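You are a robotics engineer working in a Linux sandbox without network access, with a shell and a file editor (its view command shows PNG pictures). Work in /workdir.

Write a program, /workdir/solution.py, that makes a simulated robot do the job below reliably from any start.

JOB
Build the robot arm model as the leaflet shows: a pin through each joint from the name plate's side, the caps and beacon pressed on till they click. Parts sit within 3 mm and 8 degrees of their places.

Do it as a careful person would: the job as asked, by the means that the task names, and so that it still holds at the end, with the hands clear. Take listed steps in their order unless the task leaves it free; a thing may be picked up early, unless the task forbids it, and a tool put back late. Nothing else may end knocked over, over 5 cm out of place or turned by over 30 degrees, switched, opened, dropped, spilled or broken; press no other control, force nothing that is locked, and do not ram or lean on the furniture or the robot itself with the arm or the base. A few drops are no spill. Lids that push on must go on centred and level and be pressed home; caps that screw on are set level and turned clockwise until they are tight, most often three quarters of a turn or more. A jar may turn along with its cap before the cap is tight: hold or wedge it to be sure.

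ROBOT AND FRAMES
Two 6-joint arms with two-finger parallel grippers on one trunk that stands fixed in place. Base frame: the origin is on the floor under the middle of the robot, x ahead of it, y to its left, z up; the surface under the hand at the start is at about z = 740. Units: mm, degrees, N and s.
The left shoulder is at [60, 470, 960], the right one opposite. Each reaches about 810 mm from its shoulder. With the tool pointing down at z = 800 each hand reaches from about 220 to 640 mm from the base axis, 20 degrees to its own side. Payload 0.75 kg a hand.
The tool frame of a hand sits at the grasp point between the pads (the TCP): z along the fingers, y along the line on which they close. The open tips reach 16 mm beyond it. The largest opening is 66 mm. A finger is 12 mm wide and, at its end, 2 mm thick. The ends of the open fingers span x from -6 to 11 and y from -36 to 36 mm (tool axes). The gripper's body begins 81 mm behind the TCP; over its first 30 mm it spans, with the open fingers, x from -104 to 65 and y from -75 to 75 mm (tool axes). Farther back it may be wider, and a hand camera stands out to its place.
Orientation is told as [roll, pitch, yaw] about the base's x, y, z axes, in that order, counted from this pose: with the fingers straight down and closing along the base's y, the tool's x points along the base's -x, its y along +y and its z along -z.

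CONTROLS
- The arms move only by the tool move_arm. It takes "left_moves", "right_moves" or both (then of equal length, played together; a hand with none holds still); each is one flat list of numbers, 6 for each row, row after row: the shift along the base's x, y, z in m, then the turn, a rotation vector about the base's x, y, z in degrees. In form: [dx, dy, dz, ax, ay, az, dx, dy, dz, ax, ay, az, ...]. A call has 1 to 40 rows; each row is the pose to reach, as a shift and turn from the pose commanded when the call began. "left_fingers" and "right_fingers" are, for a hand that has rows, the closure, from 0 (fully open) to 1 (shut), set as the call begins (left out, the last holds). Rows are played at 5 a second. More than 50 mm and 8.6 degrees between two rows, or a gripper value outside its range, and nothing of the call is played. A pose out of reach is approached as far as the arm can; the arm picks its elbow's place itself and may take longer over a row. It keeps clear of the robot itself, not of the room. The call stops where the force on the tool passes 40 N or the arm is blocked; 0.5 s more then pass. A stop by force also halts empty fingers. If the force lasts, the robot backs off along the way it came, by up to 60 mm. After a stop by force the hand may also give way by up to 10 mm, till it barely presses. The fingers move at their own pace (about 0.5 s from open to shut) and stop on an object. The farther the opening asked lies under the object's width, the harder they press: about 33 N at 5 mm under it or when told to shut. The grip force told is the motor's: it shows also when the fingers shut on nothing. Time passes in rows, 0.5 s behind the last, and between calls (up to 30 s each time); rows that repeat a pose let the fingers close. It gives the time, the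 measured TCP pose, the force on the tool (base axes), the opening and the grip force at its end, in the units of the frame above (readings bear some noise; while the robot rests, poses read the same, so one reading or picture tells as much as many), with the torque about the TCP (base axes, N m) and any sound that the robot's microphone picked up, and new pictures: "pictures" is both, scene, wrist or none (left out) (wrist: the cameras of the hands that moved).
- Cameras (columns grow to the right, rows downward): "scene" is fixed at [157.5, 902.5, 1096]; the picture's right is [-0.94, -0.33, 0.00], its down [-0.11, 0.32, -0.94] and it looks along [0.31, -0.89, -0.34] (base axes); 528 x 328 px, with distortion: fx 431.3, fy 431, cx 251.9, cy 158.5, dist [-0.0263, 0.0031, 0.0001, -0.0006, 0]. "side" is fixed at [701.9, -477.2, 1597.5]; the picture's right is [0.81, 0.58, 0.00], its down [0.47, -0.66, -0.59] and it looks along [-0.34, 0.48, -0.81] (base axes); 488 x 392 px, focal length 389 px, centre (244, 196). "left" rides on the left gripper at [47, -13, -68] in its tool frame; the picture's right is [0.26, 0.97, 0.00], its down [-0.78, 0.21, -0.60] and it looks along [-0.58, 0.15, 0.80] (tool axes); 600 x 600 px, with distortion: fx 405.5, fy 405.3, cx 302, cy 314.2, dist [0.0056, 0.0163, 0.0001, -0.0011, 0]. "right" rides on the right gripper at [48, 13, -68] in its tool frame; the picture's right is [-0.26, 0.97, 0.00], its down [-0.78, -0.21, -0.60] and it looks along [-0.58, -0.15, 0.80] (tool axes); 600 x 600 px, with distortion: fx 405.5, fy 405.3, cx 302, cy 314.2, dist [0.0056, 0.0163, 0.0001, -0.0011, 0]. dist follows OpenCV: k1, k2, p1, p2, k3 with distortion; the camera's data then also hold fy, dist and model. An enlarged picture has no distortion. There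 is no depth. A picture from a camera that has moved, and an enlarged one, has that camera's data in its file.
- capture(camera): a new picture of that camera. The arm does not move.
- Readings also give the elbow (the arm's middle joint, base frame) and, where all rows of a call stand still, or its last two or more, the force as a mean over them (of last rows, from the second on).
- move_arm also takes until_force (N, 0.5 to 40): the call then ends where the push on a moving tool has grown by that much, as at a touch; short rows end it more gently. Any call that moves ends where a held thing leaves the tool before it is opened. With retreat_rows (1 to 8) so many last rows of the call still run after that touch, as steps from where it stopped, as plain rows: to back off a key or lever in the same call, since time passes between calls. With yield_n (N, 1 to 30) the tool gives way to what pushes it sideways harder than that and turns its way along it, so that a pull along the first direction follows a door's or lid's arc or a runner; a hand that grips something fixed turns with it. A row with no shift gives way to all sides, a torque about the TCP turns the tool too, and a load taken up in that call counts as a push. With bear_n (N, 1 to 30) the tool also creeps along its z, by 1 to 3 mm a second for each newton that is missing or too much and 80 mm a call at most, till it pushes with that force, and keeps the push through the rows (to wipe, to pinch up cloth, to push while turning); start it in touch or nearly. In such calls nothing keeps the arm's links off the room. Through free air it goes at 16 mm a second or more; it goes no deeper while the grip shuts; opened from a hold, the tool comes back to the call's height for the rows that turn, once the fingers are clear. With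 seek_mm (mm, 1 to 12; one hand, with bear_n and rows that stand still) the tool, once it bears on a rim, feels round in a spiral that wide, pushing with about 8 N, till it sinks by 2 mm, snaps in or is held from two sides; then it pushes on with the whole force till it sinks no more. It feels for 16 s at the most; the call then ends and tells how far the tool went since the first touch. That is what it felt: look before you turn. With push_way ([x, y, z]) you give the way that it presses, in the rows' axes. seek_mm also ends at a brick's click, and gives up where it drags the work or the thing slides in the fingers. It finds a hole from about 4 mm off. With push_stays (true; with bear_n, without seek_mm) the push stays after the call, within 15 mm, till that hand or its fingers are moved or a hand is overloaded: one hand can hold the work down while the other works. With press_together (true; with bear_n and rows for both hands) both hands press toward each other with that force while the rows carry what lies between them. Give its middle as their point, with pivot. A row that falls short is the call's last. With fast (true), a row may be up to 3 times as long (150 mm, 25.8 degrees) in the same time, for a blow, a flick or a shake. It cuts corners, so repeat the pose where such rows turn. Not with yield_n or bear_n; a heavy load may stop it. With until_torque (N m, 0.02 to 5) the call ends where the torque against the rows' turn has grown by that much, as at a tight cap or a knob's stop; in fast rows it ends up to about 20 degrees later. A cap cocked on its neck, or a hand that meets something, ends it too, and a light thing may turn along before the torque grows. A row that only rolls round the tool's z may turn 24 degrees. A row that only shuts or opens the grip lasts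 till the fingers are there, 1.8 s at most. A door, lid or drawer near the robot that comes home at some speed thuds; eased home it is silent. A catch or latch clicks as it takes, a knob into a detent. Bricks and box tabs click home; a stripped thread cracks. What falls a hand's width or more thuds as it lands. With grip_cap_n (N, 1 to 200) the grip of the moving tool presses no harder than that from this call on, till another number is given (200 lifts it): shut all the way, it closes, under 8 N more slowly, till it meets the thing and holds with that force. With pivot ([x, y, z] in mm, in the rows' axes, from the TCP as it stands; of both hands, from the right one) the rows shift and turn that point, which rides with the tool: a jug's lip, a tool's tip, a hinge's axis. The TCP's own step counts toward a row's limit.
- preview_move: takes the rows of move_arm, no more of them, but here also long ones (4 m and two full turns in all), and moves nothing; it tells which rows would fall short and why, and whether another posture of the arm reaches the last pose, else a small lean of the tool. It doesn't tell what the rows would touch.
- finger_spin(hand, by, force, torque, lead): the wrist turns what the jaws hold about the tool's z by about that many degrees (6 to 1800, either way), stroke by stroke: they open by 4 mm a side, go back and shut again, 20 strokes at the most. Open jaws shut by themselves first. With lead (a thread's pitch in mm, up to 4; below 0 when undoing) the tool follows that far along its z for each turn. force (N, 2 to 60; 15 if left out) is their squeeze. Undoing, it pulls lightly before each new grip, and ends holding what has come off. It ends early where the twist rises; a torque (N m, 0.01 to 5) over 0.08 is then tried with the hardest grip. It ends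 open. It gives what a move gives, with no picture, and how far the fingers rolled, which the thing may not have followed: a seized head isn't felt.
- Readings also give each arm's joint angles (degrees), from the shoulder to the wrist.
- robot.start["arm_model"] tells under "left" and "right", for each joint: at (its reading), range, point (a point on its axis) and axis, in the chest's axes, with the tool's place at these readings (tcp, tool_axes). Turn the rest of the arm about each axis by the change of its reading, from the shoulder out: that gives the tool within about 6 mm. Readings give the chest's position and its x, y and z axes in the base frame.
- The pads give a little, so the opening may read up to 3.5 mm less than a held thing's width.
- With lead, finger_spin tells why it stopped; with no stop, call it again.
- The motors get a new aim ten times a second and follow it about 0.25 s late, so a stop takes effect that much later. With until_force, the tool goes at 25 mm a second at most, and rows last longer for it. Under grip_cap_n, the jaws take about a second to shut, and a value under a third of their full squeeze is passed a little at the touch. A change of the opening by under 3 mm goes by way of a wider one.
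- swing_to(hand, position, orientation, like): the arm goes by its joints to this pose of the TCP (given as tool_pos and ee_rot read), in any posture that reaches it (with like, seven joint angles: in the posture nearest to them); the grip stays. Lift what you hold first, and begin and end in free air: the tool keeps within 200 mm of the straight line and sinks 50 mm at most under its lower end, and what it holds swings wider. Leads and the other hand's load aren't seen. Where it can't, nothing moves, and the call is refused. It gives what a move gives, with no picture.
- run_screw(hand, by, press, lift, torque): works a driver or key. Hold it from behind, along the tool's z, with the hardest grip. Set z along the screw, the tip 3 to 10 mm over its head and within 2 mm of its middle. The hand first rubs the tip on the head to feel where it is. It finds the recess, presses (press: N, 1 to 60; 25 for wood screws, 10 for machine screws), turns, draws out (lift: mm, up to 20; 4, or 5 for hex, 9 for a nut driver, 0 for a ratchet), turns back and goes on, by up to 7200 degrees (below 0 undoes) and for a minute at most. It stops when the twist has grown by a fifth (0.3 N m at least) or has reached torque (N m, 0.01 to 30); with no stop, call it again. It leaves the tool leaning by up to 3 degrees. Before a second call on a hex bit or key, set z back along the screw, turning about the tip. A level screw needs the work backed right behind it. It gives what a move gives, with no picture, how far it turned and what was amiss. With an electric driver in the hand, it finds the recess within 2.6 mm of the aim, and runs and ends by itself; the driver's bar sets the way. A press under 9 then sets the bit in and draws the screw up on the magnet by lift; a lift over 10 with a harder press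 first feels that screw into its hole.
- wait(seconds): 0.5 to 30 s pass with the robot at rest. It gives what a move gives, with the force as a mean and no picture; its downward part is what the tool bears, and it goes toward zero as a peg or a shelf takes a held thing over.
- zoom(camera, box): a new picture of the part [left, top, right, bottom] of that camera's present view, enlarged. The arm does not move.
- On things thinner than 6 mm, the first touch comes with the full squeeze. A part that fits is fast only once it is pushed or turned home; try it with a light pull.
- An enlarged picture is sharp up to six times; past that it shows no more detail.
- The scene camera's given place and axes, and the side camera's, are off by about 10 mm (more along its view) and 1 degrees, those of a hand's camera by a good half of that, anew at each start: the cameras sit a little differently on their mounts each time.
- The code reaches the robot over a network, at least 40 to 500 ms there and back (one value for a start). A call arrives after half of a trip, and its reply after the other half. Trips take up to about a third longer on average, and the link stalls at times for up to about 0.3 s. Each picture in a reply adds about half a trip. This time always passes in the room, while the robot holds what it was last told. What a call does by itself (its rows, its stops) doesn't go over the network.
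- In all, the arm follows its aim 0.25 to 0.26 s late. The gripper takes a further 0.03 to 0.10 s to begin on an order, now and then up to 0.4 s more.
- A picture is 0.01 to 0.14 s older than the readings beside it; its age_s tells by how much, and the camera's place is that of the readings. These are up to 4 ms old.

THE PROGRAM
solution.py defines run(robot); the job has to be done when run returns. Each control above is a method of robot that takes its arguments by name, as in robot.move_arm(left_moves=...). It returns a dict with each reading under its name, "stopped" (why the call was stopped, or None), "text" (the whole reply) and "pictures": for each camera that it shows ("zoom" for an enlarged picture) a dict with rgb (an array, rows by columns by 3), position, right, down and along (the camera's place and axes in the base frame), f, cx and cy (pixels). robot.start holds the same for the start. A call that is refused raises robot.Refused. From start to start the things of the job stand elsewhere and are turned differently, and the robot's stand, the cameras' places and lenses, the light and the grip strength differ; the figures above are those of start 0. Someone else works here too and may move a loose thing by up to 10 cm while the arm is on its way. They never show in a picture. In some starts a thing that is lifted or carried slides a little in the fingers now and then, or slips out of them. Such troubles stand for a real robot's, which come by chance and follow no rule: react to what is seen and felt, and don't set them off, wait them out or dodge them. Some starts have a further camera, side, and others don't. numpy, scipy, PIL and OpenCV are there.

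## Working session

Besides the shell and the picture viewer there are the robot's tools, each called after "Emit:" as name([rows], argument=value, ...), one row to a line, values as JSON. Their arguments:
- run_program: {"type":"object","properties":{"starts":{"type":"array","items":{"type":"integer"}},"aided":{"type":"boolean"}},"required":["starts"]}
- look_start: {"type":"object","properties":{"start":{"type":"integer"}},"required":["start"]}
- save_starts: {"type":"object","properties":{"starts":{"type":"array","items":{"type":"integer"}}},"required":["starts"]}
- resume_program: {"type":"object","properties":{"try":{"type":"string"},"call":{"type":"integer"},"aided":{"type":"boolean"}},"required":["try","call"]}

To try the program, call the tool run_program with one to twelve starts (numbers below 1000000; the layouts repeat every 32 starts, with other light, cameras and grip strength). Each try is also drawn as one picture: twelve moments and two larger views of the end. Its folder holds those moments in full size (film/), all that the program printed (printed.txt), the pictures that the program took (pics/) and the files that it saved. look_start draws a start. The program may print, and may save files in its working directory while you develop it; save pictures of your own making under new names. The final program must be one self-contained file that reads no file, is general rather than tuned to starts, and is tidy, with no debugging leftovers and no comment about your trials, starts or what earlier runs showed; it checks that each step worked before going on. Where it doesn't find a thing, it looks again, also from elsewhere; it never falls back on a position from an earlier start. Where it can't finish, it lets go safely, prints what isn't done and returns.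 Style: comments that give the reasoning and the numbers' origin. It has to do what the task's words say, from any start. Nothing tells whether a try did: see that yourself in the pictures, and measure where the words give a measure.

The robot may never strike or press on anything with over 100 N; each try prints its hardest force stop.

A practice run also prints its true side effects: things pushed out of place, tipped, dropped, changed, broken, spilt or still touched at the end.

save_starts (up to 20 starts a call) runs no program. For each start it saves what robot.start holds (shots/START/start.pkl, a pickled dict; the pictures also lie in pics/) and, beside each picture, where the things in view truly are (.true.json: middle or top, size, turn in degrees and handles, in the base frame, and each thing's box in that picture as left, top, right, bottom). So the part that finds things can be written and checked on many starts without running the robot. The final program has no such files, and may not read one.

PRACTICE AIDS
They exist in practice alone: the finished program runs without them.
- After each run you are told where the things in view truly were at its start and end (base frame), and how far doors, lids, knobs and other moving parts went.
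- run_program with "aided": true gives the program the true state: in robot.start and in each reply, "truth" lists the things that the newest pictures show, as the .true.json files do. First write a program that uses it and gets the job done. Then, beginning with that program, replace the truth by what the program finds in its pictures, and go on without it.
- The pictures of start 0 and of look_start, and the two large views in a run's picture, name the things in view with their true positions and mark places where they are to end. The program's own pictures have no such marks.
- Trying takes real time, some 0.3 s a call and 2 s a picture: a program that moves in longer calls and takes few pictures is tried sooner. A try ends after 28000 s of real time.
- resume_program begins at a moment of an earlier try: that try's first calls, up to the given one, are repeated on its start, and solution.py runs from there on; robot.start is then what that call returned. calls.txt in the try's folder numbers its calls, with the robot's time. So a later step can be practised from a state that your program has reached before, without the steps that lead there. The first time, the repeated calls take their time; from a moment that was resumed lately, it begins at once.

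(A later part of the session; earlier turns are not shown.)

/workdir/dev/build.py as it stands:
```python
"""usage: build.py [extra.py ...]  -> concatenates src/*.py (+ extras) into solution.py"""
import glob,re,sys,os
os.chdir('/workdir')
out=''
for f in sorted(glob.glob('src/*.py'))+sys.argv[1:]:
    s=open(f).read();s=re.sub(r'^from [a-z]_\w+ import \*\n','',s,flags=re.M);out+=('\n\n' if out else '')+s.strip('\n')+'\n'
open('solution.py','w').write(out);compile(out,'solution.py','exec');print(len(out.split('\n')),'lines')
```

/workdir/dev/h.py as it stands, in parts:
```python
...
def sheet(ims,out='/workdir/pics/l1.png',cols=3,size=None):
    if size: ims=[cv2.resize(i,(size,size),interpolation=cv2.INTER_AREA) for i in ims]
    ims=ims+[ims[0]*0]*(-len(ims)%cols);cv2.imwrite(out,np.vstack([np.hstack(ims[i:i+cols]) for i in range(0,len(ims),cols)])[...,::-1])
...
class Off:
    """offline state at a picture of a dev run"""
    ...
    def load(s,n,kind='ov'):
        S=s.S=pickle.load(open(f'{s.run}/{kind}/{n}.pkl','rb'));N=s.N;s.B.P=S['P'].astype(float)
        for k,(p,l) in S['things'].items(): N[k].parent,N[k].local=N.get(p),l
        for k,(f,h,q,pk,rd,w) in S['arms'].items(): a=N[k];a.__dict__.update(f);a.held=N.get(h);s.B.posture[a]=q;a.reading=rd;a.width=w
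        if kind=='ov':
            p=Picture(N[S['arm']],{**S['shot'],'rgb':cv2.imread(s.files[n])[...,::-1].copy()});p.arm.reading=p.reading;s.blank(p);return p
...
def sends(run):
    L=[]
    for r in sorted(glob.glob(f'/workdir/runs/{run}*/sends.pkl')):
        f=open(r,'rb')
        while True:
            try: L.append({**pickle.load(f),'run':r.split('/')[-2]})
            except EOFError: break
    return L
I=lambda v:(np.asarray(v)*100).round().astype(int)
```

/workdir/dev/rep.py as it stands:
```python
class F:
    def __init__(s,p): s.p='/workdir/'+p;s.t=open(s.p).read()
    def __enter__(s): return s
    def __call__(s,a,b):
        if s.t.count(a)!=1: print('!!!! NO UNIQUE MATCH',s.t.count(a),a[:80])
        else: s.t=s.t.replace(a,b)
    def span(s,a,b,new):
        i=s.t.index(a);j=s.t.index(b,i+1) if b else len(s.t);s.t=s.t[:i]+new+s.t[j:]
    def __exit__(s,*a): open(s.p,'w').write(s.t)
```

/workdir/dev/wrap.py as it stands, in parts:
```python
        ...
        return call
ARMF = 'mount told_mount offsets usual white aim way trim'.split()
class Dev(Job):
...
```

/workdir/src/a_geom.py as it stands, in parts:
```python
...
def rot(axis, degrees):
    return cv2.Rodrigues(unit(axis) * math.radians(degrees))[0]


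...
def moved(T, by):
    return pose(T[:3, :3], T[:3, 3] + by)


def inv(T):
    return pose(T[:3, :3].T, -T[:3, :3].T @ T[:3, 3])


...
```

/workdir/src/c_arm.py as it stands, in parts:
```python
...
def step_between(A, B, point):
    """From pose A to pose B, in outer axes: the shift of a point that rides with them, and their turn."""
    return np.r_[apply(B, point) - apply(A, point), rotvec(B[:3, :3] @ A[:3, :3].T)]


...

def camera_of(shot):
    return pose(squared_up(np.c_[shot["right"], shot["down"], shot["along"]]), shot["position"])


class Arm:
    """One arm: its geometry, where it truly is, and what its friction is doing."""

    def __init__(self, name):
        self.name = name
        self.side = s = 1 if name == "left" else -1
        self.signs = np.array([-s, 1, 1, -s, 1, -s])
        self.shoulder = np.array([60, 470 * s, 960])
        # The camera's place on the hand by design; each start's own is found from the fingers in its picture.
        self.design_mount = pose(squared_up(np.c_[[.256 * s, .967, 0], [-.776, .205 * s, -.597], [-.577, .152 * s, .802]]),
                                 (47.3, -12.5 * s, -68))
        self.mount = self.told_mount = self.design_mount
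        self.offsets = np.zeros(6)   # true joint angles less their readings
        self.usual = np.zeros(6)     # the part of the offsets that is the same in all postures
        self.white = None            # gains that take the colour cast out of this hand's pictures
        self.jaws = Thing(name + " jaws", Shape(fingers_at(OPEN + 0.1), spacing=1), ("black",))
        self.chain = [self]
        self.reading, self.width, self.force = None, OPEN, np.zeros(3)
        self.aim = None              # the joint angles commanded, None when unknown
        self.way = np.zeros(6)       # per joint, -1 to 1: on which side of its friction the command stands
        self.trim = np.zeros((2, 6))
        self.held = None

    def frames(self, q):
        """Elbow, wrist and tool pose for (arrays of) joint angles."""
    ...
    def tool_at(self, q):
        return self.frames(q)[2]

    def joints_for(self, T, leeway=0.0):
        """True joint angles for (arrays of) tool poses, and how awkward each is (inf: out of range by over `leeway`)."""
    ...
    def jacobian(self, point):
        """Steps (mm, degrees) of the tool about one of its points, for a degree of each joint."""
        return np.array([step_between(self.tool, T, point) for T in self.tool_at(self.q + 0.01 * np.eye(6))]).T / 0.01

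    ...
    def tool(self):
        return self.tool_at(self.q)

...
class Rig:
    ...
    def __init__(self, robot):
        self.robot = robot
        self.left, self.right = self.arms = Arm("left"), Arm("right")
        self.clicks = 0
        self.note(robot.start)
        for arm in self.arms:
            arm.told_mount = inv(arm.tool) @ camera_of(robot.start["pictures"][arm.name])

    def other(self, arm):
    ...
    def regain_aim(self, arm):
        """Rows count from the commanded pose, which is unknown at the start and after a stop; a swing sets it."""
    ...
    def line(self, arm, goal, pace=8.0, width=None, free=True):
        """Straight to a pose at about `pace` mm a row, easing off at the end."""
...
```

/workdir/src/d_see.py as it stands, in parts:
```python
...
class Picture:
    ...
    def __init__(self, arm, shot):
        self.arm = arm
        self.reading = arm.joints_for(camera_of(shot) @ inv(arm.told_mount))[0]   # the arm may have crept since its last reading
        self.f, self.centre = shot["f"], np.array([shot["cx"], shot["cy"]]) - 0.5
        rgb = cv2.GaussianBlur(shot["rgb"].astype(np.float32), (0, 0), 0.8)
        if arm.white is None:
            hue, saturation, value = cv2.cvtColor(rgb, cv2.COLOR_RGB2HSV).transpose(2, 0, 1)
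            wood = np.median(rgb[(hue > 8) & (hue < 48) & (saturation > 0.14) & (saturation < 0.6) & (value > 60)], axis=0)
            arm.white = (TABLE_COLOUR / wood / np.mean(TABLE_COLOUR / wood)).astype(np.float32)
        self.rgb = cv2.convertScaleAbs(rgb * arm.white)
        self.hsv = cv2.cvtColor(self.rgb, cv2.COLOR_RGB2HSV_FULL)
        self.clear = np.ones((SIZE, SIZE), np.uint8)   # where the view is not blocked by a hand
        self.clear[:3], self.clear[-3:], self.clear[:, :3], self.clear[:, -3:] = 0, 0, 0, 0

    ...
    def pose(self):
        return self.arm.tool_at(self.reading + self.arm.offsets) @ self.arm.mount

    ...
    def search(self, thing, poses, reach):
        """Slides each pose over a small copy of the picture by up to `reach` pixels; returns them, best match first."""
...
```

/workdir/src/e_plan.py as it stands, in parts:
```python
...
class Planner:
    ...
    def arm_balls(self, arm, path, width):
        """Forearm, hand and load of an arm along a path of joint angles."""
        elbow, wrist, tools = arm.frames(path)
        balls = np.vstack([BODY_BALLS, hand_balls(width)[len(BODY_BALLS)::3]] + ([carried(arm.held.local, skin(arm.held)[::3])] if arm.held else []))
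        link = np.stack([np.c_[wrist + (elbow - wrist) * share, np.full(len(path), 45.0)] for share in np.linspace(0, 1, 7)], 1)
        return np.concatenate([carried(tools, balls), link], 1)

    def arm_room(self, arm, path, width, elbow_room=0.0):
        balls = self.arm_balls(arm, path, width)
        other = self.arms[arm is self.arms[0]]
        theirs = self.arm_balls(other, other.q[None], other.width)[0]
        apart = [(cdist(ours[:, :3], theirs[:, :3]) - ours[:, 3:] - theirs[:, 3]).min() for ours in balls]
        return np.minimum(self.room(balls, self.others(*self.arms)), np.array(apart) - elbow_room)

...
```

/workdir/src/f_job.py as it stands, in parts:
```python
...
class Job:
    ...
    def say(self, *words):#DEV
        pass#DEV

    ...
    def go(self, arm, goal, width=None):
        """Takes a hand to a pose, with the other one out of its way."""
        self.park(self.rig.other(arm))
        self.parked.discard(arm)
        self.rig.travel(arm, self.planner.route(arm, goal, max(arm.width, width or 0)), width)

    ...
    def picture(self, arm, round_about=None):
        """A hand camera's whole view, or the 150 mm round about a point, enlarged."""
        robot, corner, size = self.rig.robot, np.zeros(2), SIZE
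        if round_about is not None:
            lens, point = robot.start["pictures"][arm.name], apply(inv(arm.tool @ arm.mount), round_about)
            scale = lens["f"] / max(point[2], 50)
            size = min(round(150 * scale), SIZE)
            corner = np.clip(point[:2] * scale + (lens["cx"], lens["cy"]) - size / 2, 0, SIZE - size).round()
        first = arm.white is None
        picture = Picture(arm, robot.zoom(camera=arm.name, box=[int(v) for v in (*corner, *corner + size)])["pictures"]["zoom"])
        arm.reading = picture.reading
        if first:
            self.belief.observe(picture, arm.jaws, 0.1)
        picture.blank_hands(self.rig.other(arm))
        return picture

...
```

```bash
cd /workdir/dev; cat > t8.py <<'E'
from h import *
import re
for run in('021','022'):
  o=Off(run);R={int(l.split()[0]):l for l in open(o.run+'/replies.txt')}
  for n in o.ns[1::5]:
    S=pickle.load(open(f'{o.run}/ov/{n}.pkl','rb'));a=o.N[S['arm']];f,h,q,pk,rd,w=S['arms'][a.name]
    m=n-1
    while 'zoom' in R[m]: m-=1
    g=lambda k:np.array(eval(re.search(a.name+'_'+k+r': (\[.*?\])',R[m])[1]))
    Tj=a.tool_at(np.delete(g('joint angles'),2)*a.signs);Tp=pose(Rotation.from_euler("xyz",g('ee_rot'),degrees=True).as_matrix()*(-1,1,-1),g('tool_pos'));T2=camera_of(S['shot'])@inv(f['told_mount'])
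    print(n,a.name[0],'pos-fk',step_between(Tj,Tp,np.zeros(3)).round(2),'cam-fk',step_between(Tj,T2,np.zeros(3)).round(2),'rd-pos',step_between(Tp,a.tool_at(rd),np.zeros(3))[:3].round(1))
print({k:v for k,v in S['shot'].items()})
E
python t8.py | tr -s ' '
```

```text
7 l pos-fk [-0.02 0.27 0.02 0.01 -0.06 0.11] cam-fk [-0.04 0.11 -0.01 0. -0.03 0.06] rd-pos [ 0. -0. 0.]
17 l pos-fk [ 0.24 0.41 -0.13 -0.01 -0.07 0.16] cam-fk [ 0.29 0.48 -0.2 0.03 -0.04 0.09] rd-pos [ 0. -0. 0.]
28 r pos-fk [ 0.22 -0.23 -0.32 -0.08 -0.04 -0.07] cam-fk [ 0.48 -0.71 -0.24 0.03 -0.01 -0.04] rd-pos [0. 0. 0.]
38 r pos-fk [ 0.2 -0.26 -0.21 -0.09 0.04 -0.02] cam-fk [ 0.48 -0.46 -0.34 -0.07 0.07 -0.05] rd-pos [-0. 0. -0.]
53 l pos-fk [-0.18 -0.57 0.53 -0.07 -0.01 -0.04] cam-fk [-0.13 -1.03 0.84 -0.12 -0.08 -0.03] rd-pos [-0. 0. 0.]
64 l pos-fk [-0.31 -0.76 0.3 -0.1 -0.07 -0.04] cam-fk [-0.18 -1.25 0.56 -0.16 -0.12 -0.04] rd-pos [-0. 0. 0.]
81 r pos-fk [ 0.02 0.32 -0.04 0.09 -0.08 0.01] cam-fk [-0.7 0.23 0.21 0.04 -0.13 0.03] rd-pos [ 0. -0. 0.]
94 r pos-fk [ 0.31 -0. 0.5 -0. -0.07 -0.04] cam-fk [-0.19 -0.22 0.08 0.02 -0.11 -0.03] rd-pos [ 0. -0. -0.]
108 r pos-fk [-0.48 -0. -0.42 -0.04 -0.02 -0.01] cam-fk [ 0.36 -0.12 -0.43 0.04 -0. -0.02] rd-pos [ 0. -0. 0.]
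121 r pos-fk [ 0.32 -0.03 0.05 0.02 -0.1 -0.08] cam-fk [ 1.41 -0.3 0.16 0.08 -0.08 -0.12] rd-pos [ 0. -0. 0.]
132 r pos-fk [ 0.1 -0.09 -0.27 0.02 -0.06 -0.13] cam-fk [ 0.21 -0.09 -0.46 0.04 0.03 -0.09] rd-pos [ 0. -0. 0.]
147 r pos-fk [-0.08 0.47 0.29 0.14 -0.03 0.03] cam-fk [-0.5 0.27 0.75 0.13 -0.13 -0.01] rd-pos [ 0. -0. 0.]
152 l pos-fk [ 0.29 0.14 0.12 -0.03 -0.02 0.12] cam-fk [ 0.39 0.45 -0.03 0. -0.03 0.08] rd-pos [0. 0. 0.]
165 l pos-fk [ 0.41 -0.21 0.29 -0.07 -0.08 0.06] cam-fk [ 0.89 -0.19 0.05 0.05 -0.13 -0. ] rd-pos [0. 0. 0.]
182 l pos-fk [ 0.09 -0.32 -0.08 -0.03 -0.02 -0.07] cam-fk [-0.31 -0.31 -0.26 0.08 -0.03 -0.05] rd-pos [-0. 0. 0.]
190 r pos-fk [ 0.11 -0.2 -0.08 -0.02 0.01 0.01] cam-fk [ 0.63 -0.12 0.92 0.04 0.03 0.04] rd-pos [-0. 0. 0.]
198 l pos-fk [ 0.45 0.25 -0.23 -0.06 -0. 0.09] cam-fk [ 0.35 0.61 -0.59 0.07 0.02 0.05] rd-pos [ 0. -0. 0.]
206 r pos-fk [ 0.28 0.16 -0.51 -0.1 0.1 -0.08] cam-fk [ 0.56 0.08 0.76 0.01 0.09 -0.02] rd-pos [-0. -0. 0.]
222 l pos-fk [ 0.24 0.33 -0.18 0. 0.03 0.13] cam-fk [-0.68 0.23 -0.61 0.1 0.07 0.03] rd-pos [-0. -0. 0.]
231 r pos-fk [-0.27 0.22 -0.05 0.02 -0.05 0.05] cam-fk [-0.7 -1.28 0.01 0.02 -0.16 0.02] rd-pos [0. 0. 0.]
238 l pos-fk [ 0.24 -0.45 0.21 -0.08 -0.03 -0.06] cam-fk [-0.18 -0.4 -0.03 -0.02 -0.15 -0.11] rd-pos [-0. 0. 0.]
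247 r pos-fk [-0.2 0.01 -0.15 -0.01 0.09 -0.07] cam-fk [-0.41 -1.63 0.16 0.01 -0.11 -0.11] rd-pos [0. 0. 0.]
{'position': array([ 391. , -125.7, 936.2]), 'right': array([-0.72, -0.69, 0.06]), 'down': array([-0.36, 0.45, 0.82]), 'along': array([-0.59, 0.57, -0.57]), 'f': 408.4, 'cx': 301.2, 'cy': 313.8, 'age_s': 0.026, 'rgb': None}
```

```bash
cd /workdir/dev; python - <<'E'
from rep import F
with F('src/c_arm.py') as r:
    r("self.mount = self.told_mount = self.design_mount","self.mount = self.design_mount")
    r('''        for arm in self.arms:
            arm.told_mount = inv(arm.tool) @ camera_of(robot.start["pictures"][arm.name])
''','')
    r.span('def camera_of','class Arm','')
with F('src/d_see.py') as r:
    r.span("        self.arm = arm\n        self.reading = arm.joints_for","        self.f, self.centre","        self.arm, self.reading = arm, arm.reading\n")
with F('src/f_job.py') as r:
    r("        arm.reading = picture.reading\n","")
with F('dev/wrap.py') as r: r("mount told_mount","mount")
E
cat > s2.py <<'E'
RESUME = None
def script(job):
    rig = job.rig; rng = np.random.default_rng(int(rig.left.reading[0] * 1000) % 1000)
    for a in rig.arms: rig.regain_aim(a)
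    for a in rig.arms:
        n = 0
        while n < 17:
            R = rot(Z, rng.uniform(0, 360)) @ rot(Y, rng.uniform(0, 55)) @ rot(Z, rng.uniform(0, 360)) @ np.diag([-1., 1, -1])
            T = pose(R, (rng.uniform(280, 540), a.side * rng.uniform(-60, 250), rng.uniform(900, 960)))
            d = -Z if rng.random() < .5 else rot(Z, rng.uniform(0, 360)) @ X
            q, c = a.joints_for(np.array([T, moved(T, 50 * d)]))
            if c.max() > 2 or job.planner.arm_room(a, q, 66).min() < 19 or job.planner.arm_balls(a, q, 66)[..., 0].max() > 620: continue
            n += 1
            job.go(a, T)
            for s, pace in ((20, 6), (30, 3), (43, 3)):
                rig.line(a, moved(T, s * d), pace); job.say(s, d, step_between(a.tool, moved(T, s * d), np.zeros(3)))
E
cd ..; python dev/build.py dev/wrap.py dev/s2.py
```

```text
1666 lines
```

Emit:
run_program(starts=[1,2,3], aided=true)

```text
start 1: the program ran to its end; ended at 443 s after 141 calls; force stops 0; side effects: none; picture: runs/023_start1/film.png
truly, at the start (base frame, mm): model base middle [331.0, -27.0, 760.0], turned 57.0 degrees; pale green base ring middle [267.0, 161.0, 745.0], turned 71.0 degrees; green shoulder middle [493.0, -9.0, 769.0], turned 179.0 degrees; model motor middle [539.0, -343.0, 754.0], turned 82.0 degrees; cream upper arm middle [421.0, 286.0, 753.0], turned -109.0 degrees; green forearm middle [614.0, 206.0, 761.0], turned -86.0 degrees; steel counterweight middle [621.0, 57.0, 747.0], turned 124.0 degrees; cream gripper head middle [426.0, 438.0, 753.0], turned 127.0 degrees; orange finger middle [465.0, 144.0, 774.0], turned -91.0 degrees; orange finger middle [518.0, 143.0, 774.0], turned -91.0 degrees; black joint pin middle [384.0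, -211.0, 757.0], turned -88.0 degrees; black joint pin middle [386.0, -259.0, 757.0], turned -88.0 degrees; black joint pin middle [388.0, -307.0, 757.0], turned -88.0 degrees; yellow cube middle [544.0, -118.0, 751.0], turned 131.0 degrees; green name plate middle [415.0, -360.0, 761.0], turned 2.0 degrees; blue pin cap middle [441.0, -208.0, 757.0], turned -88.0 degrees
truly, at the end (base frame, mm): model base middle [331.0, -27.0, 760.0], turned 57.0 degrees; pale green base ring middle [267.0, 161.0, 745.0], turned 71.0 degrees; green shoulder middle [493.0, -9.0, 769.0], turned 179.0 degrees; model motor middle [539.0, -343.0, 754.0], turned 82.0 degrees; cream upper arm middle [421.0, 286.0, 753.0], turned -109.0 degrees; green forearm middle [614.0, 206.0, 761.0], turned -86.0 degrees; steel counterweight middle [621.0, 57.0, 747.0], turned 124.0 degrees; cream gripper head middle [426.0, 438.0, 753.0], turned 127.0 degrees; orange finger middle [465.0, 144.0, 774.0], turned -91.0 degrees; orange finger middle [518.0, 143.0, 774.0], turned -91.0 degrees; black joint pin middle [384.0, -211.0, 757.0], turned -88.0 degrees; black joint pin middle [386.0, -259.0, 757.0], turned -88.0 degrees; black joint pin middle [388.0, -307.0, 757.0], turned -88.0 degrees; yellow cube middle [544.0, -118.0, 751.0], turned 131.0 degrees; green name plate middle [415.0, -360.0, 761.0], turned 2.0 degrees; blue pin cap middle [441.0, -208.0, 757.0], turned -88.0 degrees

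start 2: the program ran to its end; ended at 409 s after 141 calls; force stops 0; side effects: none; picture: runs/023_start2/film.png
truly, at the start (base frame, mm): model base middle [408.0, -3.0, 760.0], turned -5.0 degrees; pale green base ring middle [724.0, 297.0, 745.0], turned -91.0 degrees; green shoulder middle [635.0, 218.0, 769.0], turned -60.0 degrees; model motor middle [540.0, 107.0, 754.0], turned 116.0 degrees; cream upper arm middle [603.0, 26.0, 747.0], turned -145.0 degrees; green forearm middle [436.0, 274.0, 767.0], turned 167.0 degrees; steel counterweight middle [555.0, -82.0, 747.0], turned 132.0 degrees; cream gripper head middle [374.0, 218.0, 755.0], turned 22.0 degrees; orange finger middle [473.0, 189.0, 774.0], turned -72.0 degrees; orange finger middle [523.0, 206.0, 774.0], turned -72.0 degrees; black joint pin middle [547.0, -241.0, 757.0], turned -124.0 degrees; black joint pin middle [519.0, -281.0, 757.0], turned -124.0 degrees; black joint pin middle [492.0, -321.0, 757.0], turned -124.0 degrees; yellow cube middle [330.0, -306.0, 751.0], turned 51.0 degrees; green name plate middle [482.0, -379.0, 761.0], turned -34.0 degrees; blue pin cap middle [593.0, -273.0, 757.0], turned -124.0 degrees
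truly, at the end (base frame, mm): model base middle [408.0, -3.0, 760.0], turned -5.0 degrees; pale green base ring middle [724.0, 297.0, 745.0], turned -91.0 degrees; green shoulder middle [635.0, 218.0, 769.0], turned -60.0 degrees; model motor middle [540.0, 107.0, 754.0], turned 116.0 degrees; cream upper arm middle [603.0, 26.0, 747.0], turned -145.0 degrees; green forearm middle [436.0, 274.0, 767.0], turned 167.0 degrees; steel counterweight middle [555.0, -82.0, 747.0], turned 132.0 degrees; cream gripper head middle [374.0, 218.0, 755.0], turned 22.0 degrees; orange finger middle [473.0, 189.0, 774.0], turned -72.0 degrees; orange finger middle [523.0, 206.0, 774.0], turned -72.0 degrees; black joint pin middle [547.0, -241.0, 757.0], turned -124.0 degrees; black joint pin middle [519.0, -281.0, 757.0], turned -124.0 degrees; black joint pin middle [492.0, -321.0, 757.0], turned -124.0 degrees; yellow cube middle [330.0, -306.0, 751.0], turned 51.0 degrees; green name plate middle [482.0, -379.0, 761.0], turned -34.0 degrees; blue pin cap middle [593.0, -273.0, 757.0], turned -124.0 degrees

start 3: the program ran to its end; ended at 373 s after 141 calls; force stops 0; side effects: none; picture: runs/023_start3/film.png
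truly, at the start (base frame, mm): model base middle [483.0, -8.0, 760.0], turned -179.0 degrees; pale green base ring middle [342.0, 154.0, 745.0], turned -86.0 degrees; green shoulder middle [550.0, -187.0, 769.0], turned -3.0 degrees; model motor middle [451.0, 100.0, 754.0], turned -126.0 degrees; cream upper arm middle [617.0, 70.0, 747.0], turned -101.0 degrees; green forearm middle [739.0, 285.0, 761.0], turned 156.0 degrees; steel counterweight middle [633.0, -100.0, 747.0], turned 2.0 degrees; cream gripper head middle [342.0, 266.0, 753.0], turned 172.0 degrees; orange finger middle [502.0, 161.0, 774.0], turned -88.0 degrees; orange finger middle [555.0, 162.0, 774.0], turned -88.0 degrees; black joint pin middle [322.0, -211.0, 757.0], turned -62.0 degrees; black joint pin middle [345.0, -253.0, 757.0], turned -62.0 degrees; black joint pin middle [367.0, -296.0, 757.0], turned -62.0 degrees; yellow cube middle [526.0, -388.0, 751.0], turned 99.0 degrees; green name plate middle [414.0, -332.0, 761.0], turned 28.0 degrees; blue pin cap middle [372.0, -184.0, 757.0], turned -62.0 degrees
truly, at the end (base frame, mm): model base middle [483.0, -8.0, 760.0], turned -179.0 degrees; pale green base ring middle [342.0, 154.0, 745.0], turned -86.0 degrees; green shoulder middle [550.0, -187.0, 769.0], turned -3.0 degrees; model motor middle [451.0, 100.0, 754.0], turned -126.0 degrees; cream upper arm middle [617.0, 70.0, 747.0], turned -101.0 degrees; green forearm middle [739.0, 285.0, 761.0], turned 156.0 degrees; steel counterweight middle [633.0, -100.0, 747.0], turned 2.0 degrees; cream gripper head middle [342.0, 266.0, 753.0], turned 172.0 degrees; orange finger middle [502.0, 161.0, 774.0], turned -88.0 degrees; orange finger middle [555.0, 162.0,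 774.0], turned -88.0 degrees; black joint pin middle [322.0, -211.0, 757.0], turned -62.0 degrees; black joint pin middle [345.0, -253.0, 757.0], turned -62.0 degrees; black joint pin middle [367.0, -296.0, 757.0], turned -62.0 degrees; yellow cube middle [526.0, -388.0, 751.0], turned 99.0 degrees; green name plate middle [414.0, -332.0, 761.0], turned 28.0 degrees; blue pin cap middle [372.0, -184.0, 757.0], turned -62.0 degrees
```

```bash
cd /workdir/dev; cat > fw.py <<'E'
from h import *
A={n:Arm(n) for n in('left','right')}
def grav(a,q):
    """dz of elbow, wrist, tcp per radian of each joint (m)"""
    e,w,T=a.frames(q+.01*np.eye(7,6,-1));z=np.c_[e[:,2],w[:,2],T[:,2,3]];return -(z[1:]-z[0])/math.radians(.01)/1000
L=[e for e in sends('023')]
ims=[]
for j in range(6):
    im=np.full((400,500,3),255,np.uint8);D=[]
    for e in L:
        mv=(e['after']-e['before'])[j]
        if 'line' in e['by'] and mv*e['way'][j]>.25:
            g=grav(A[e['arm']],e['after'])[j];D.append((*g,e['way'][j],(e['cmds'][-1]-e['after'])[j],int(e['run'][-1])*2-2+(e['arm']=='right'),mv))
    D=np.array(D);g=D[:,:3]@(.3,.3,.4);w=D[:,3];y=D[:,4]
    M=np.c_[np.ones(len(D)),w,D[:,:3],D[:,:3]*(w*np.sign(g))[:,None]];c=np.linalg.solve(M.T@M+1e-4*np.eye(8),M.T@y);r=y-M@c
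    print(j+1,len(D),c,'res',r.std().round(3),'by arm fwd',I([r[(D[:,5]==k)&(w>0)].mean() for k in range(6)]),'back',I([r[(D[:,5]==k)&(w<0)].mean() for k in range(6)]))
    sx=(g-g.min())/(np.ptp(g)+1e-6)*460+20 if np.ptp(g)>.01 else 250+D[:,6]*60;sy=380-(y-y.min())/np.ptp(y)*360
    for u,v,k,ww in zip(sx,sy,D[:,5].astype(int),w): cv2.circle(im,(int(u),int(v)),3,[(255,0,0),(255,140,0),(0,150,0),(0,200,200),(0,0,255),(200,0,200)][k],-1 if ww>0 else 1)
    cv2.putText(im,f'j{j+1} g {g.min():.2f}..{g.max():.2f} y {y.min():.2f}..{y.max():.2f}',(4,14),0,.5,(0,0,0));ims.append(im)
sheet(ims)
E
python fw.py 2>/dev/null
```

```text
1 128 [0.   0.15 0.   0.   0.   0.   0.   0.  ] res 0.078 by arm fwd [                  -1                   -6                   -1 -9223372036854775808                    6                    0] back [ 0 -2  1  0  0  0]
2 293 [ 0.    0.57 -0.69 -1.84 -0.83  0.78  0.75  0.16] res 0.13 by arm fwd [ 6  2 -4 -3  3 -1] back [  1   0  13 -13  -1  -3]
3 302 [-0.46  0.66  0.    0.39  0.08  0.   -1.29  0.26] res 0.24 by arm fwd [-6  0 -1  2  5 -2] back [-6 18 -5  1 -7  9]
4 173 [-0.04 -0.04  0.    0.   -3.05  0.    0.    2.19] res 0.19 by arm fwd [ 12  -7 -11  14  -4 -15] back [-13   7   4   3 -15   6]
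5 296 [-0.04  0.14  0.    0.   -1.76  0.    0.    0.9 ] res 0.223 by arm fwd [-10  -5   3  12   4   1] back [ 4  5  5 -5 -2 -6]
6 260 [0.02 0.18 0.   0.   0.   0.   0.   0.  ] res 0.228 by arm fwd [ 11   0 -15   6   6  -7] back [-8  8  3 -6 -6  8]
```

View /workdir/pics/l1.png

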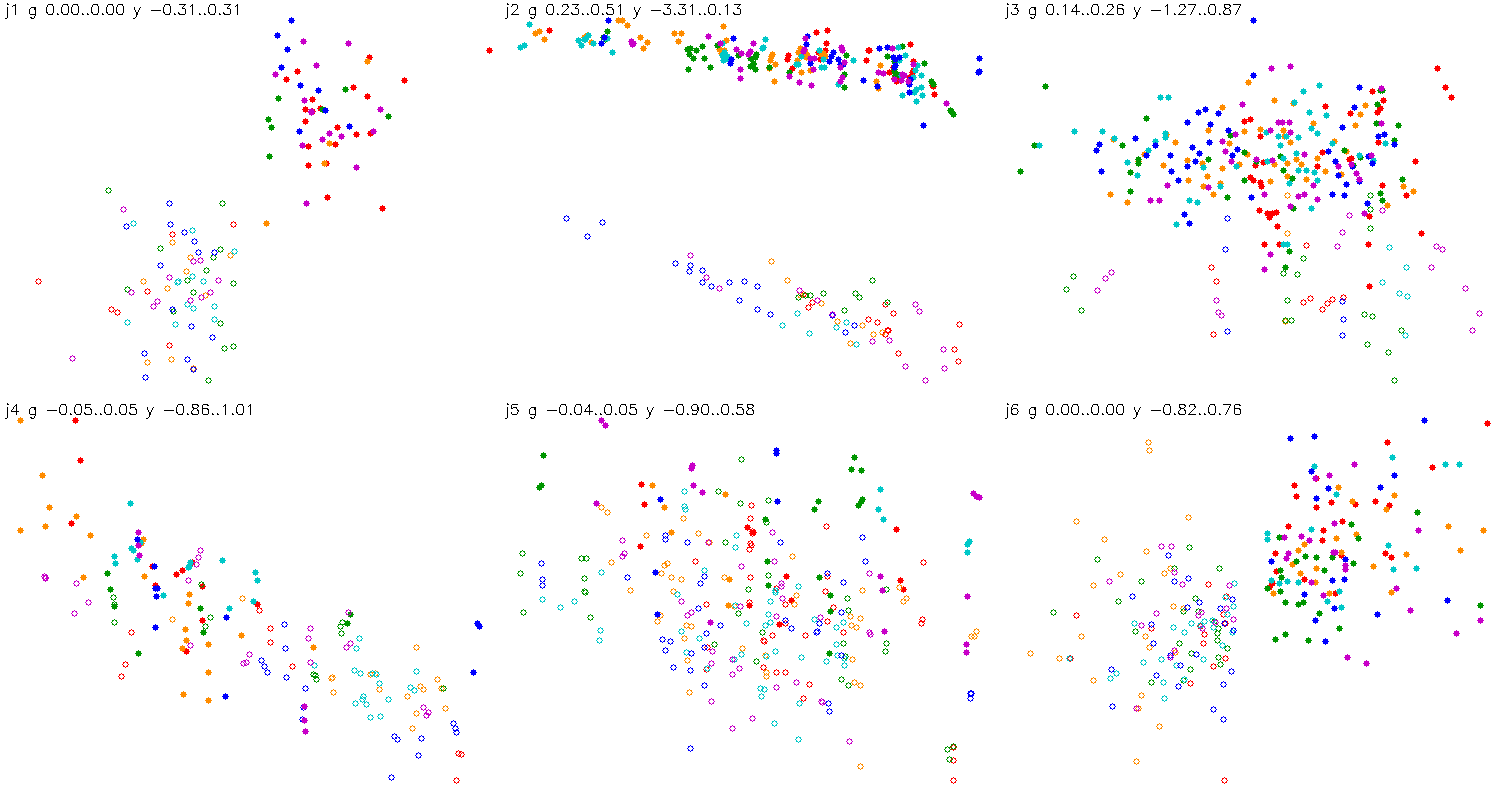

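```bash
cd /workdir/dev; cat > fw2.py <<'E'
from h import *
A={n:Arm(n) for n in('left','right')}
def grav(a,q):
    e,w,T=a.frames(q+.01*np.eye(7,6,-1));z=np.c_[e[:,2],w[:,2],T[:,2,3],T[:,2,0]*100];return -(z[1:]-z[0])/math.radians(.01)/1000
L=[e for e in sends('023')]
def feats(e,j):
    g=grav(A[e['arm']],e['after'])[j];w=e['way'][j];s=np.sign(g[:3].sum());return np.r_[1,w,g,g[:3]*w*s]
for e in L: e['mv']=e['after']-e['before'];e['y']=e['cmds'][-1]-e['after'];e['F']=np.array([feats(e,j) for j in range(6)]);a=A[e['arm']];a.reading=e['after'];e['J']=a.jacobian(np.zeros(3));e['R']=a.tool[:3,:3]
# joint GLS in Cartesian terms
W=np.diag([1,1,1,4,4,4.])
use=[e for e in L if 'line' in e['by'] and e['mv'][1]*e['way'][1]>.2 and e['mv'][2]*e['way'][2]>.2]
import scipy.linalg as sl
def M(e): return e['J']@sl.block_diag(*e['F'])
MM=np.vstack([W@M(e) for e in use]);y=np.concatenate([W@e['J']@e['y'] for e in use]);c=np.linalg.solve(MM.T@MM+.3*np.eye(54),MM.T@y);print(len(use));print(c.reshape(6,9))
for e in L: e['r']=e['J']@e['y']-M(e)@c;e['rj']=np.linalg.solve(e['J'],e['r']);R=rot(Z,-e['after'][0]);e['rr']=np.r_[R@e['r'][:3],R@e['r'][3:]]
ids={id(e) for e in use}
for k in('r','rr','rj'):
    r=np.array([e[k] for e in use]);print(k,'std',r.std(0))
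    for lag in(1,2,4,8):
        P=np.array([(a[k],b[k]) for a,b in zip(L,L[lag:]) if id(a) in ids and id(b) in ids]);print('  lag',lag,len(P),np.array([np.corrcoef(P[:,0,i],P[:,1,i])[0,1] for i in range(6)]))
print(np.corrcoef(np.array([e['rr'] for e in use]).T))
for e in L[1:26]: print(e['by'][:4],e['rr'].round(1)[:3],I(e['rr'][3:]),I(e['rj']),e['way'].astype(int))
E
python fw2.py | tr -s ' '
```

```text
296
[[-0.01 0.12 0. 0. 0. 0. 0. 0. 0. ]
 [-0.11 0.57 -1.42 -1.37 -0.73 0.18 1.07 0.5 0.22]
 [-0.07 0.39 0. -0.91 -0.09 -0.23 0. -0.19 0.07]
 [-0.02 0.11 0. 0. -2.36 0.1 0. 0. -0.1 ]
 [-0.03 0.16 0. 0. -1.4 0.56 0. 0. -0.01]
 [ 0. 0.15 0. 0. 0. 1.4 0. 0. 0. ]]
r std [0.56 0.5 0.66 0.14 0.13 0.14]
 lag 1 190 [0.46 0.37 0.39 0.73 0.64 0.58]
 lag 2 190 [0.11 0.13 0.12 0.34 0.26 0.28]
 lag 4 280 [-0.02 0.04 -0.07 -0.03 -0.01 0.03]
 lag 8 272 [ 0.12 0.08 0.05 0.07 -0.05 -0.04]
rr std [0.48 0.58 0.66 0.13 0.14 0.14]
 lag 1 190 [0.41 0.43 0.39 0.78 0.61 0.58]
 lag 2 190 [0.04 0.18 0.12 0.39 0.22 0.28]
 lag 4 280 [ 0.05 0.01 -0.07 0.04 0. 0.03]
 lag 8 272 [ 0.06 0.12 0.05 0.08 -0.13 -0.04]
rj std [0.07 0.13 0.24 0.18 0.22 0.21]
 lag 1 190 [0.38 0.57 0.53 0.76 0.62 0.65]
 lag 2 190 [0.13 0.13 0.13 0.34 0.29 0.2 ]
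 lag 4 280 [-0.13 -0.08 0.02 -0.02 0.03 -0.04]
 lag 8 272 [ 0.07 0.01 -0.03 0.08 -0.14 -0. ]
[[ 1. 0.06 0.3 0.01 -0.25 0.05]
 [ 0.06 1. 0.02 0.28 -0.06 0.23]
 [ 0.3 0.02 1. -0.06 -0.27 -0.01]
 [ 0.01 0.28 -0.06 1. 0.01 -0.05]
 [-0.25 -0.06 -0.27 0.01 1. -0.12]
 [ 0.05 0.23 -0.01 -0.05 -0.12 1. ]]
trav [ 0.6 -0.7 0.9] [ 2 0 -37] [ -1 -9 -1 -11 -22 38] [ 1 1 1 1 -1 1]
line [0.4 0.5 0.7] [23 1 -2] [ 0 4 -13 17 12 6] [ 1 -1 1 1 -1 -1]
line [-0.1 -0.2 0.5] [ 33 -14 -29] [ -5 -14 33 71 -23 -39] [ 1 -1 1 1 -1 -1]
line [-0.5 -0.7 -0.2] [ 7 -15 -1] [-10 -9 30 51 -8 -61] [ 1 -1 1 1 -1 -1]
trav [-0.4 -1. 0.4] [ -4 -4 -18] [ -7 -31 51 -6 -27 6] [-1 1 -1 -1 1 1]
line [ 0.9 0.3 -0.1] [ 26 -14 -2] [ -5 18 -26 27 -5 -4] [-1 -1 1 1 -1 -1]
line [ 1.2 -0.3 2.7] [ 5 -23 -2] [ -4 11 -68 3 34 4] [-1 1 1 1 -1 -1]
line [ 1. -0.1 1.5] [ 3 -20 0] [ -2 10 -43 3 14 1] [-1 1 1 1 -1 -1]
trav [ 1.4 -0.3 -0. ] [ -5 -26 0] [ -1 15 -25 -5 -16 0] [ 1 -1 1 -1 1 -1]
line [-0.4 -0.2 0.6] [-17 -16 -14] [ 5 -26 38 -20 -27 23] [ 1 -1 1 -1 -1 1]
line [-0.1 0.2 0.6] [-18 -9 -12] [ 10 -11 10 -22 -6 26] [ 1 -1 1 -1 -1 1]
line [-0.1 0. 0.2] [-10 -1 -14] [ 5 -3 1 -13 1 21] [ 1 -1 1 -1 -1 1]
trav [0. 0.5 0. ] [ 9 -13 8] [ 2 -7 15 10 -17 -14] [ 1 1 -1 1 1 1]
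line [0.2 0.8 0.5] [ -1 -11 10] [ 9 -2 -6 -1 -3 -3] [ 1 1 -1 1 1 1]
line [ 0.2 -0.5 -0.8] [-11 -19 4] [ -2 -8 28 -10 -34 -19] [ 1 1 -1 1 1 1]
line [0.2 0.2 0.1] [-6 -8 5] [ 4 0 -4 -6 -4 -2] [ 1 1 -1 -1 1 1]
trav [-0.5 -0.6 -0. ] [ 4 1 11] [-10 -13 21 6 -17 -16] [-1 -1 1 -1 -1 -1]
line [-0.5 0.1 -1.3] [14 3 13] [ -6 -6 30 12 -30 -8] [-1 -1 1 -1 -1 -1]
line [0.1 1.1 0.7] [11 -5 17] [ 7 -12 3 15 -4 -15] [-1 -1 1 -1 -1 -1]
line [ 0.3 -0.3 -0.3] [16 -4 21] [-12 -1 4 23 -24 -32] [-1 -1 1 1 -1 -1]
trav [-0.5 -0.1 -0.8] [ -6 20 -11] [ 1 7 3 -5 9 12] [ 1 1 -1 1 1 -1]
line [-0.2 -0.8 0.6] [ 8 6 -16] [-12 -1 -8 9 15 4] [ 1 -1 1 1 -1 1]
line [0.2 1.3 0.3] [ 4 -5 -22] [11 1 -8 8 1 34] [ 1 -1 1 1 1 1]
line [ 1. 0.5 -1. ] [ 8 -8 -16] [ 2 23 -25 10 -6 18] [ 1 -1 1 1 1 1]
trav [ 0.1 -0.4 0.6] [-11 -20 17] [ -6 -10 7 5 -13 -31] [-1 -1 1 1 -1 1]
```

```bash
cd /workdir/dev; cat > fw3.py <<'E'
from h import *
from scipy.optimize import least_squares
A={n:Arm(n) for n in('left','right')}
L=sum((sends(r) for r in sys.argv[1:]),[])
for e in L:
    a=A[e['arm']];el,w,T=a.frames(e['after']+.01*np.eye(7,6,-1));z=np.c_[el[:,2],w[:,2],T[:,2,3],T[:,2,0]*100];e['g']=(z[1:]-z[0])/.01
    e['mv']=e['after']-e['before'];e['y']=e['cmds'][-1]-e['after'];a.reading=e['after'];e['J']=a.jacobian(np.zeros(3))
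use=[e for e in L if e['free'] and e['mv'][1]*e['way'][1]>.5 and e['mv'][2]*e['way'][2]>.6];print(len(use))
G,Wy,Yv,J=(np.array([e[k] for e in use]) for k in('g','way','y','J'))
def res(x):
    load=G@np.r_[x[0],x[1],1,x[2]];lead=load*np.r_[0,x[3:8]]+Wy*(x[8:14]+np.abs(load)*np.r_[0,x[14],0,0,0,0])
    return np.einsum('nij,nj->ni',J,Yv-lead)
r=least_squares(lambda x:(res(x)*[1,1,1,4,4,4]).ravel(),np.r_[1,1,-.3,[.05]*5,[.2]*6,.02],loss='soft_l1');np.set_printoptions(precision=3);print(r.x[:3],r.x[3:8],r.x[8:14],r.x[14]);R=res(r.x)
for k in('line','travel'): m=[k in e['by'] for e in use];print(k,R[m].std(0),(np.linalg.solve(J[m],R[m][...,None])[...,0]*Wy[m]).mean(0))
for key in sorted({(e['run'],e['arm']) for e in use}):
    m=np.array([(e['run'],e['arm'])==key for e in use]);print(key,'z up/down',R[m&(Wy[:,1]<0),2].mean().round(2),R[m&(Wy[:,1]>0),2].mean().round(2),R[m].std(0)[:3])
E
python fw3.py 023
```

```text
359
[ 1.306  3.044 -0.07 ] [0.036 0.019 0.132 0.065 1.082] [0.128 0.405 0.375 0.114 0.172 0.157] 0.018695049969234417
line [0.559 0.506 0.641 0.141 0.135 0.141] [-0.002  0.019  0.041  0.019  0.039  0.011]
travel [0.612 0.613 0.804 0.144 0.164 0.15 ] [ 0.008 -0.015 -0.021  0.006 -0.005  0.049]
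('023_start1', 'left') z up/down -0.0 -0.22 [0.633 0.506 0.622]
('023_start1', 'right') z up/down -0.35 -0.04 [0.496 0.476 0.568]
('023_start2', 'left') z up/down -0.96 0.42 [0.519 0.584 0.898]
('023_start2', 'right') z up/down -0.04 0.01 [0.515 0.501 0.635]
('023_start3', 'left') z up/down 0.37 -0.53 [0.58  0.502 0.746]
('023_start3', 'right') z up/down 0.01 0.05 [0.626 0.573 0.587]
```

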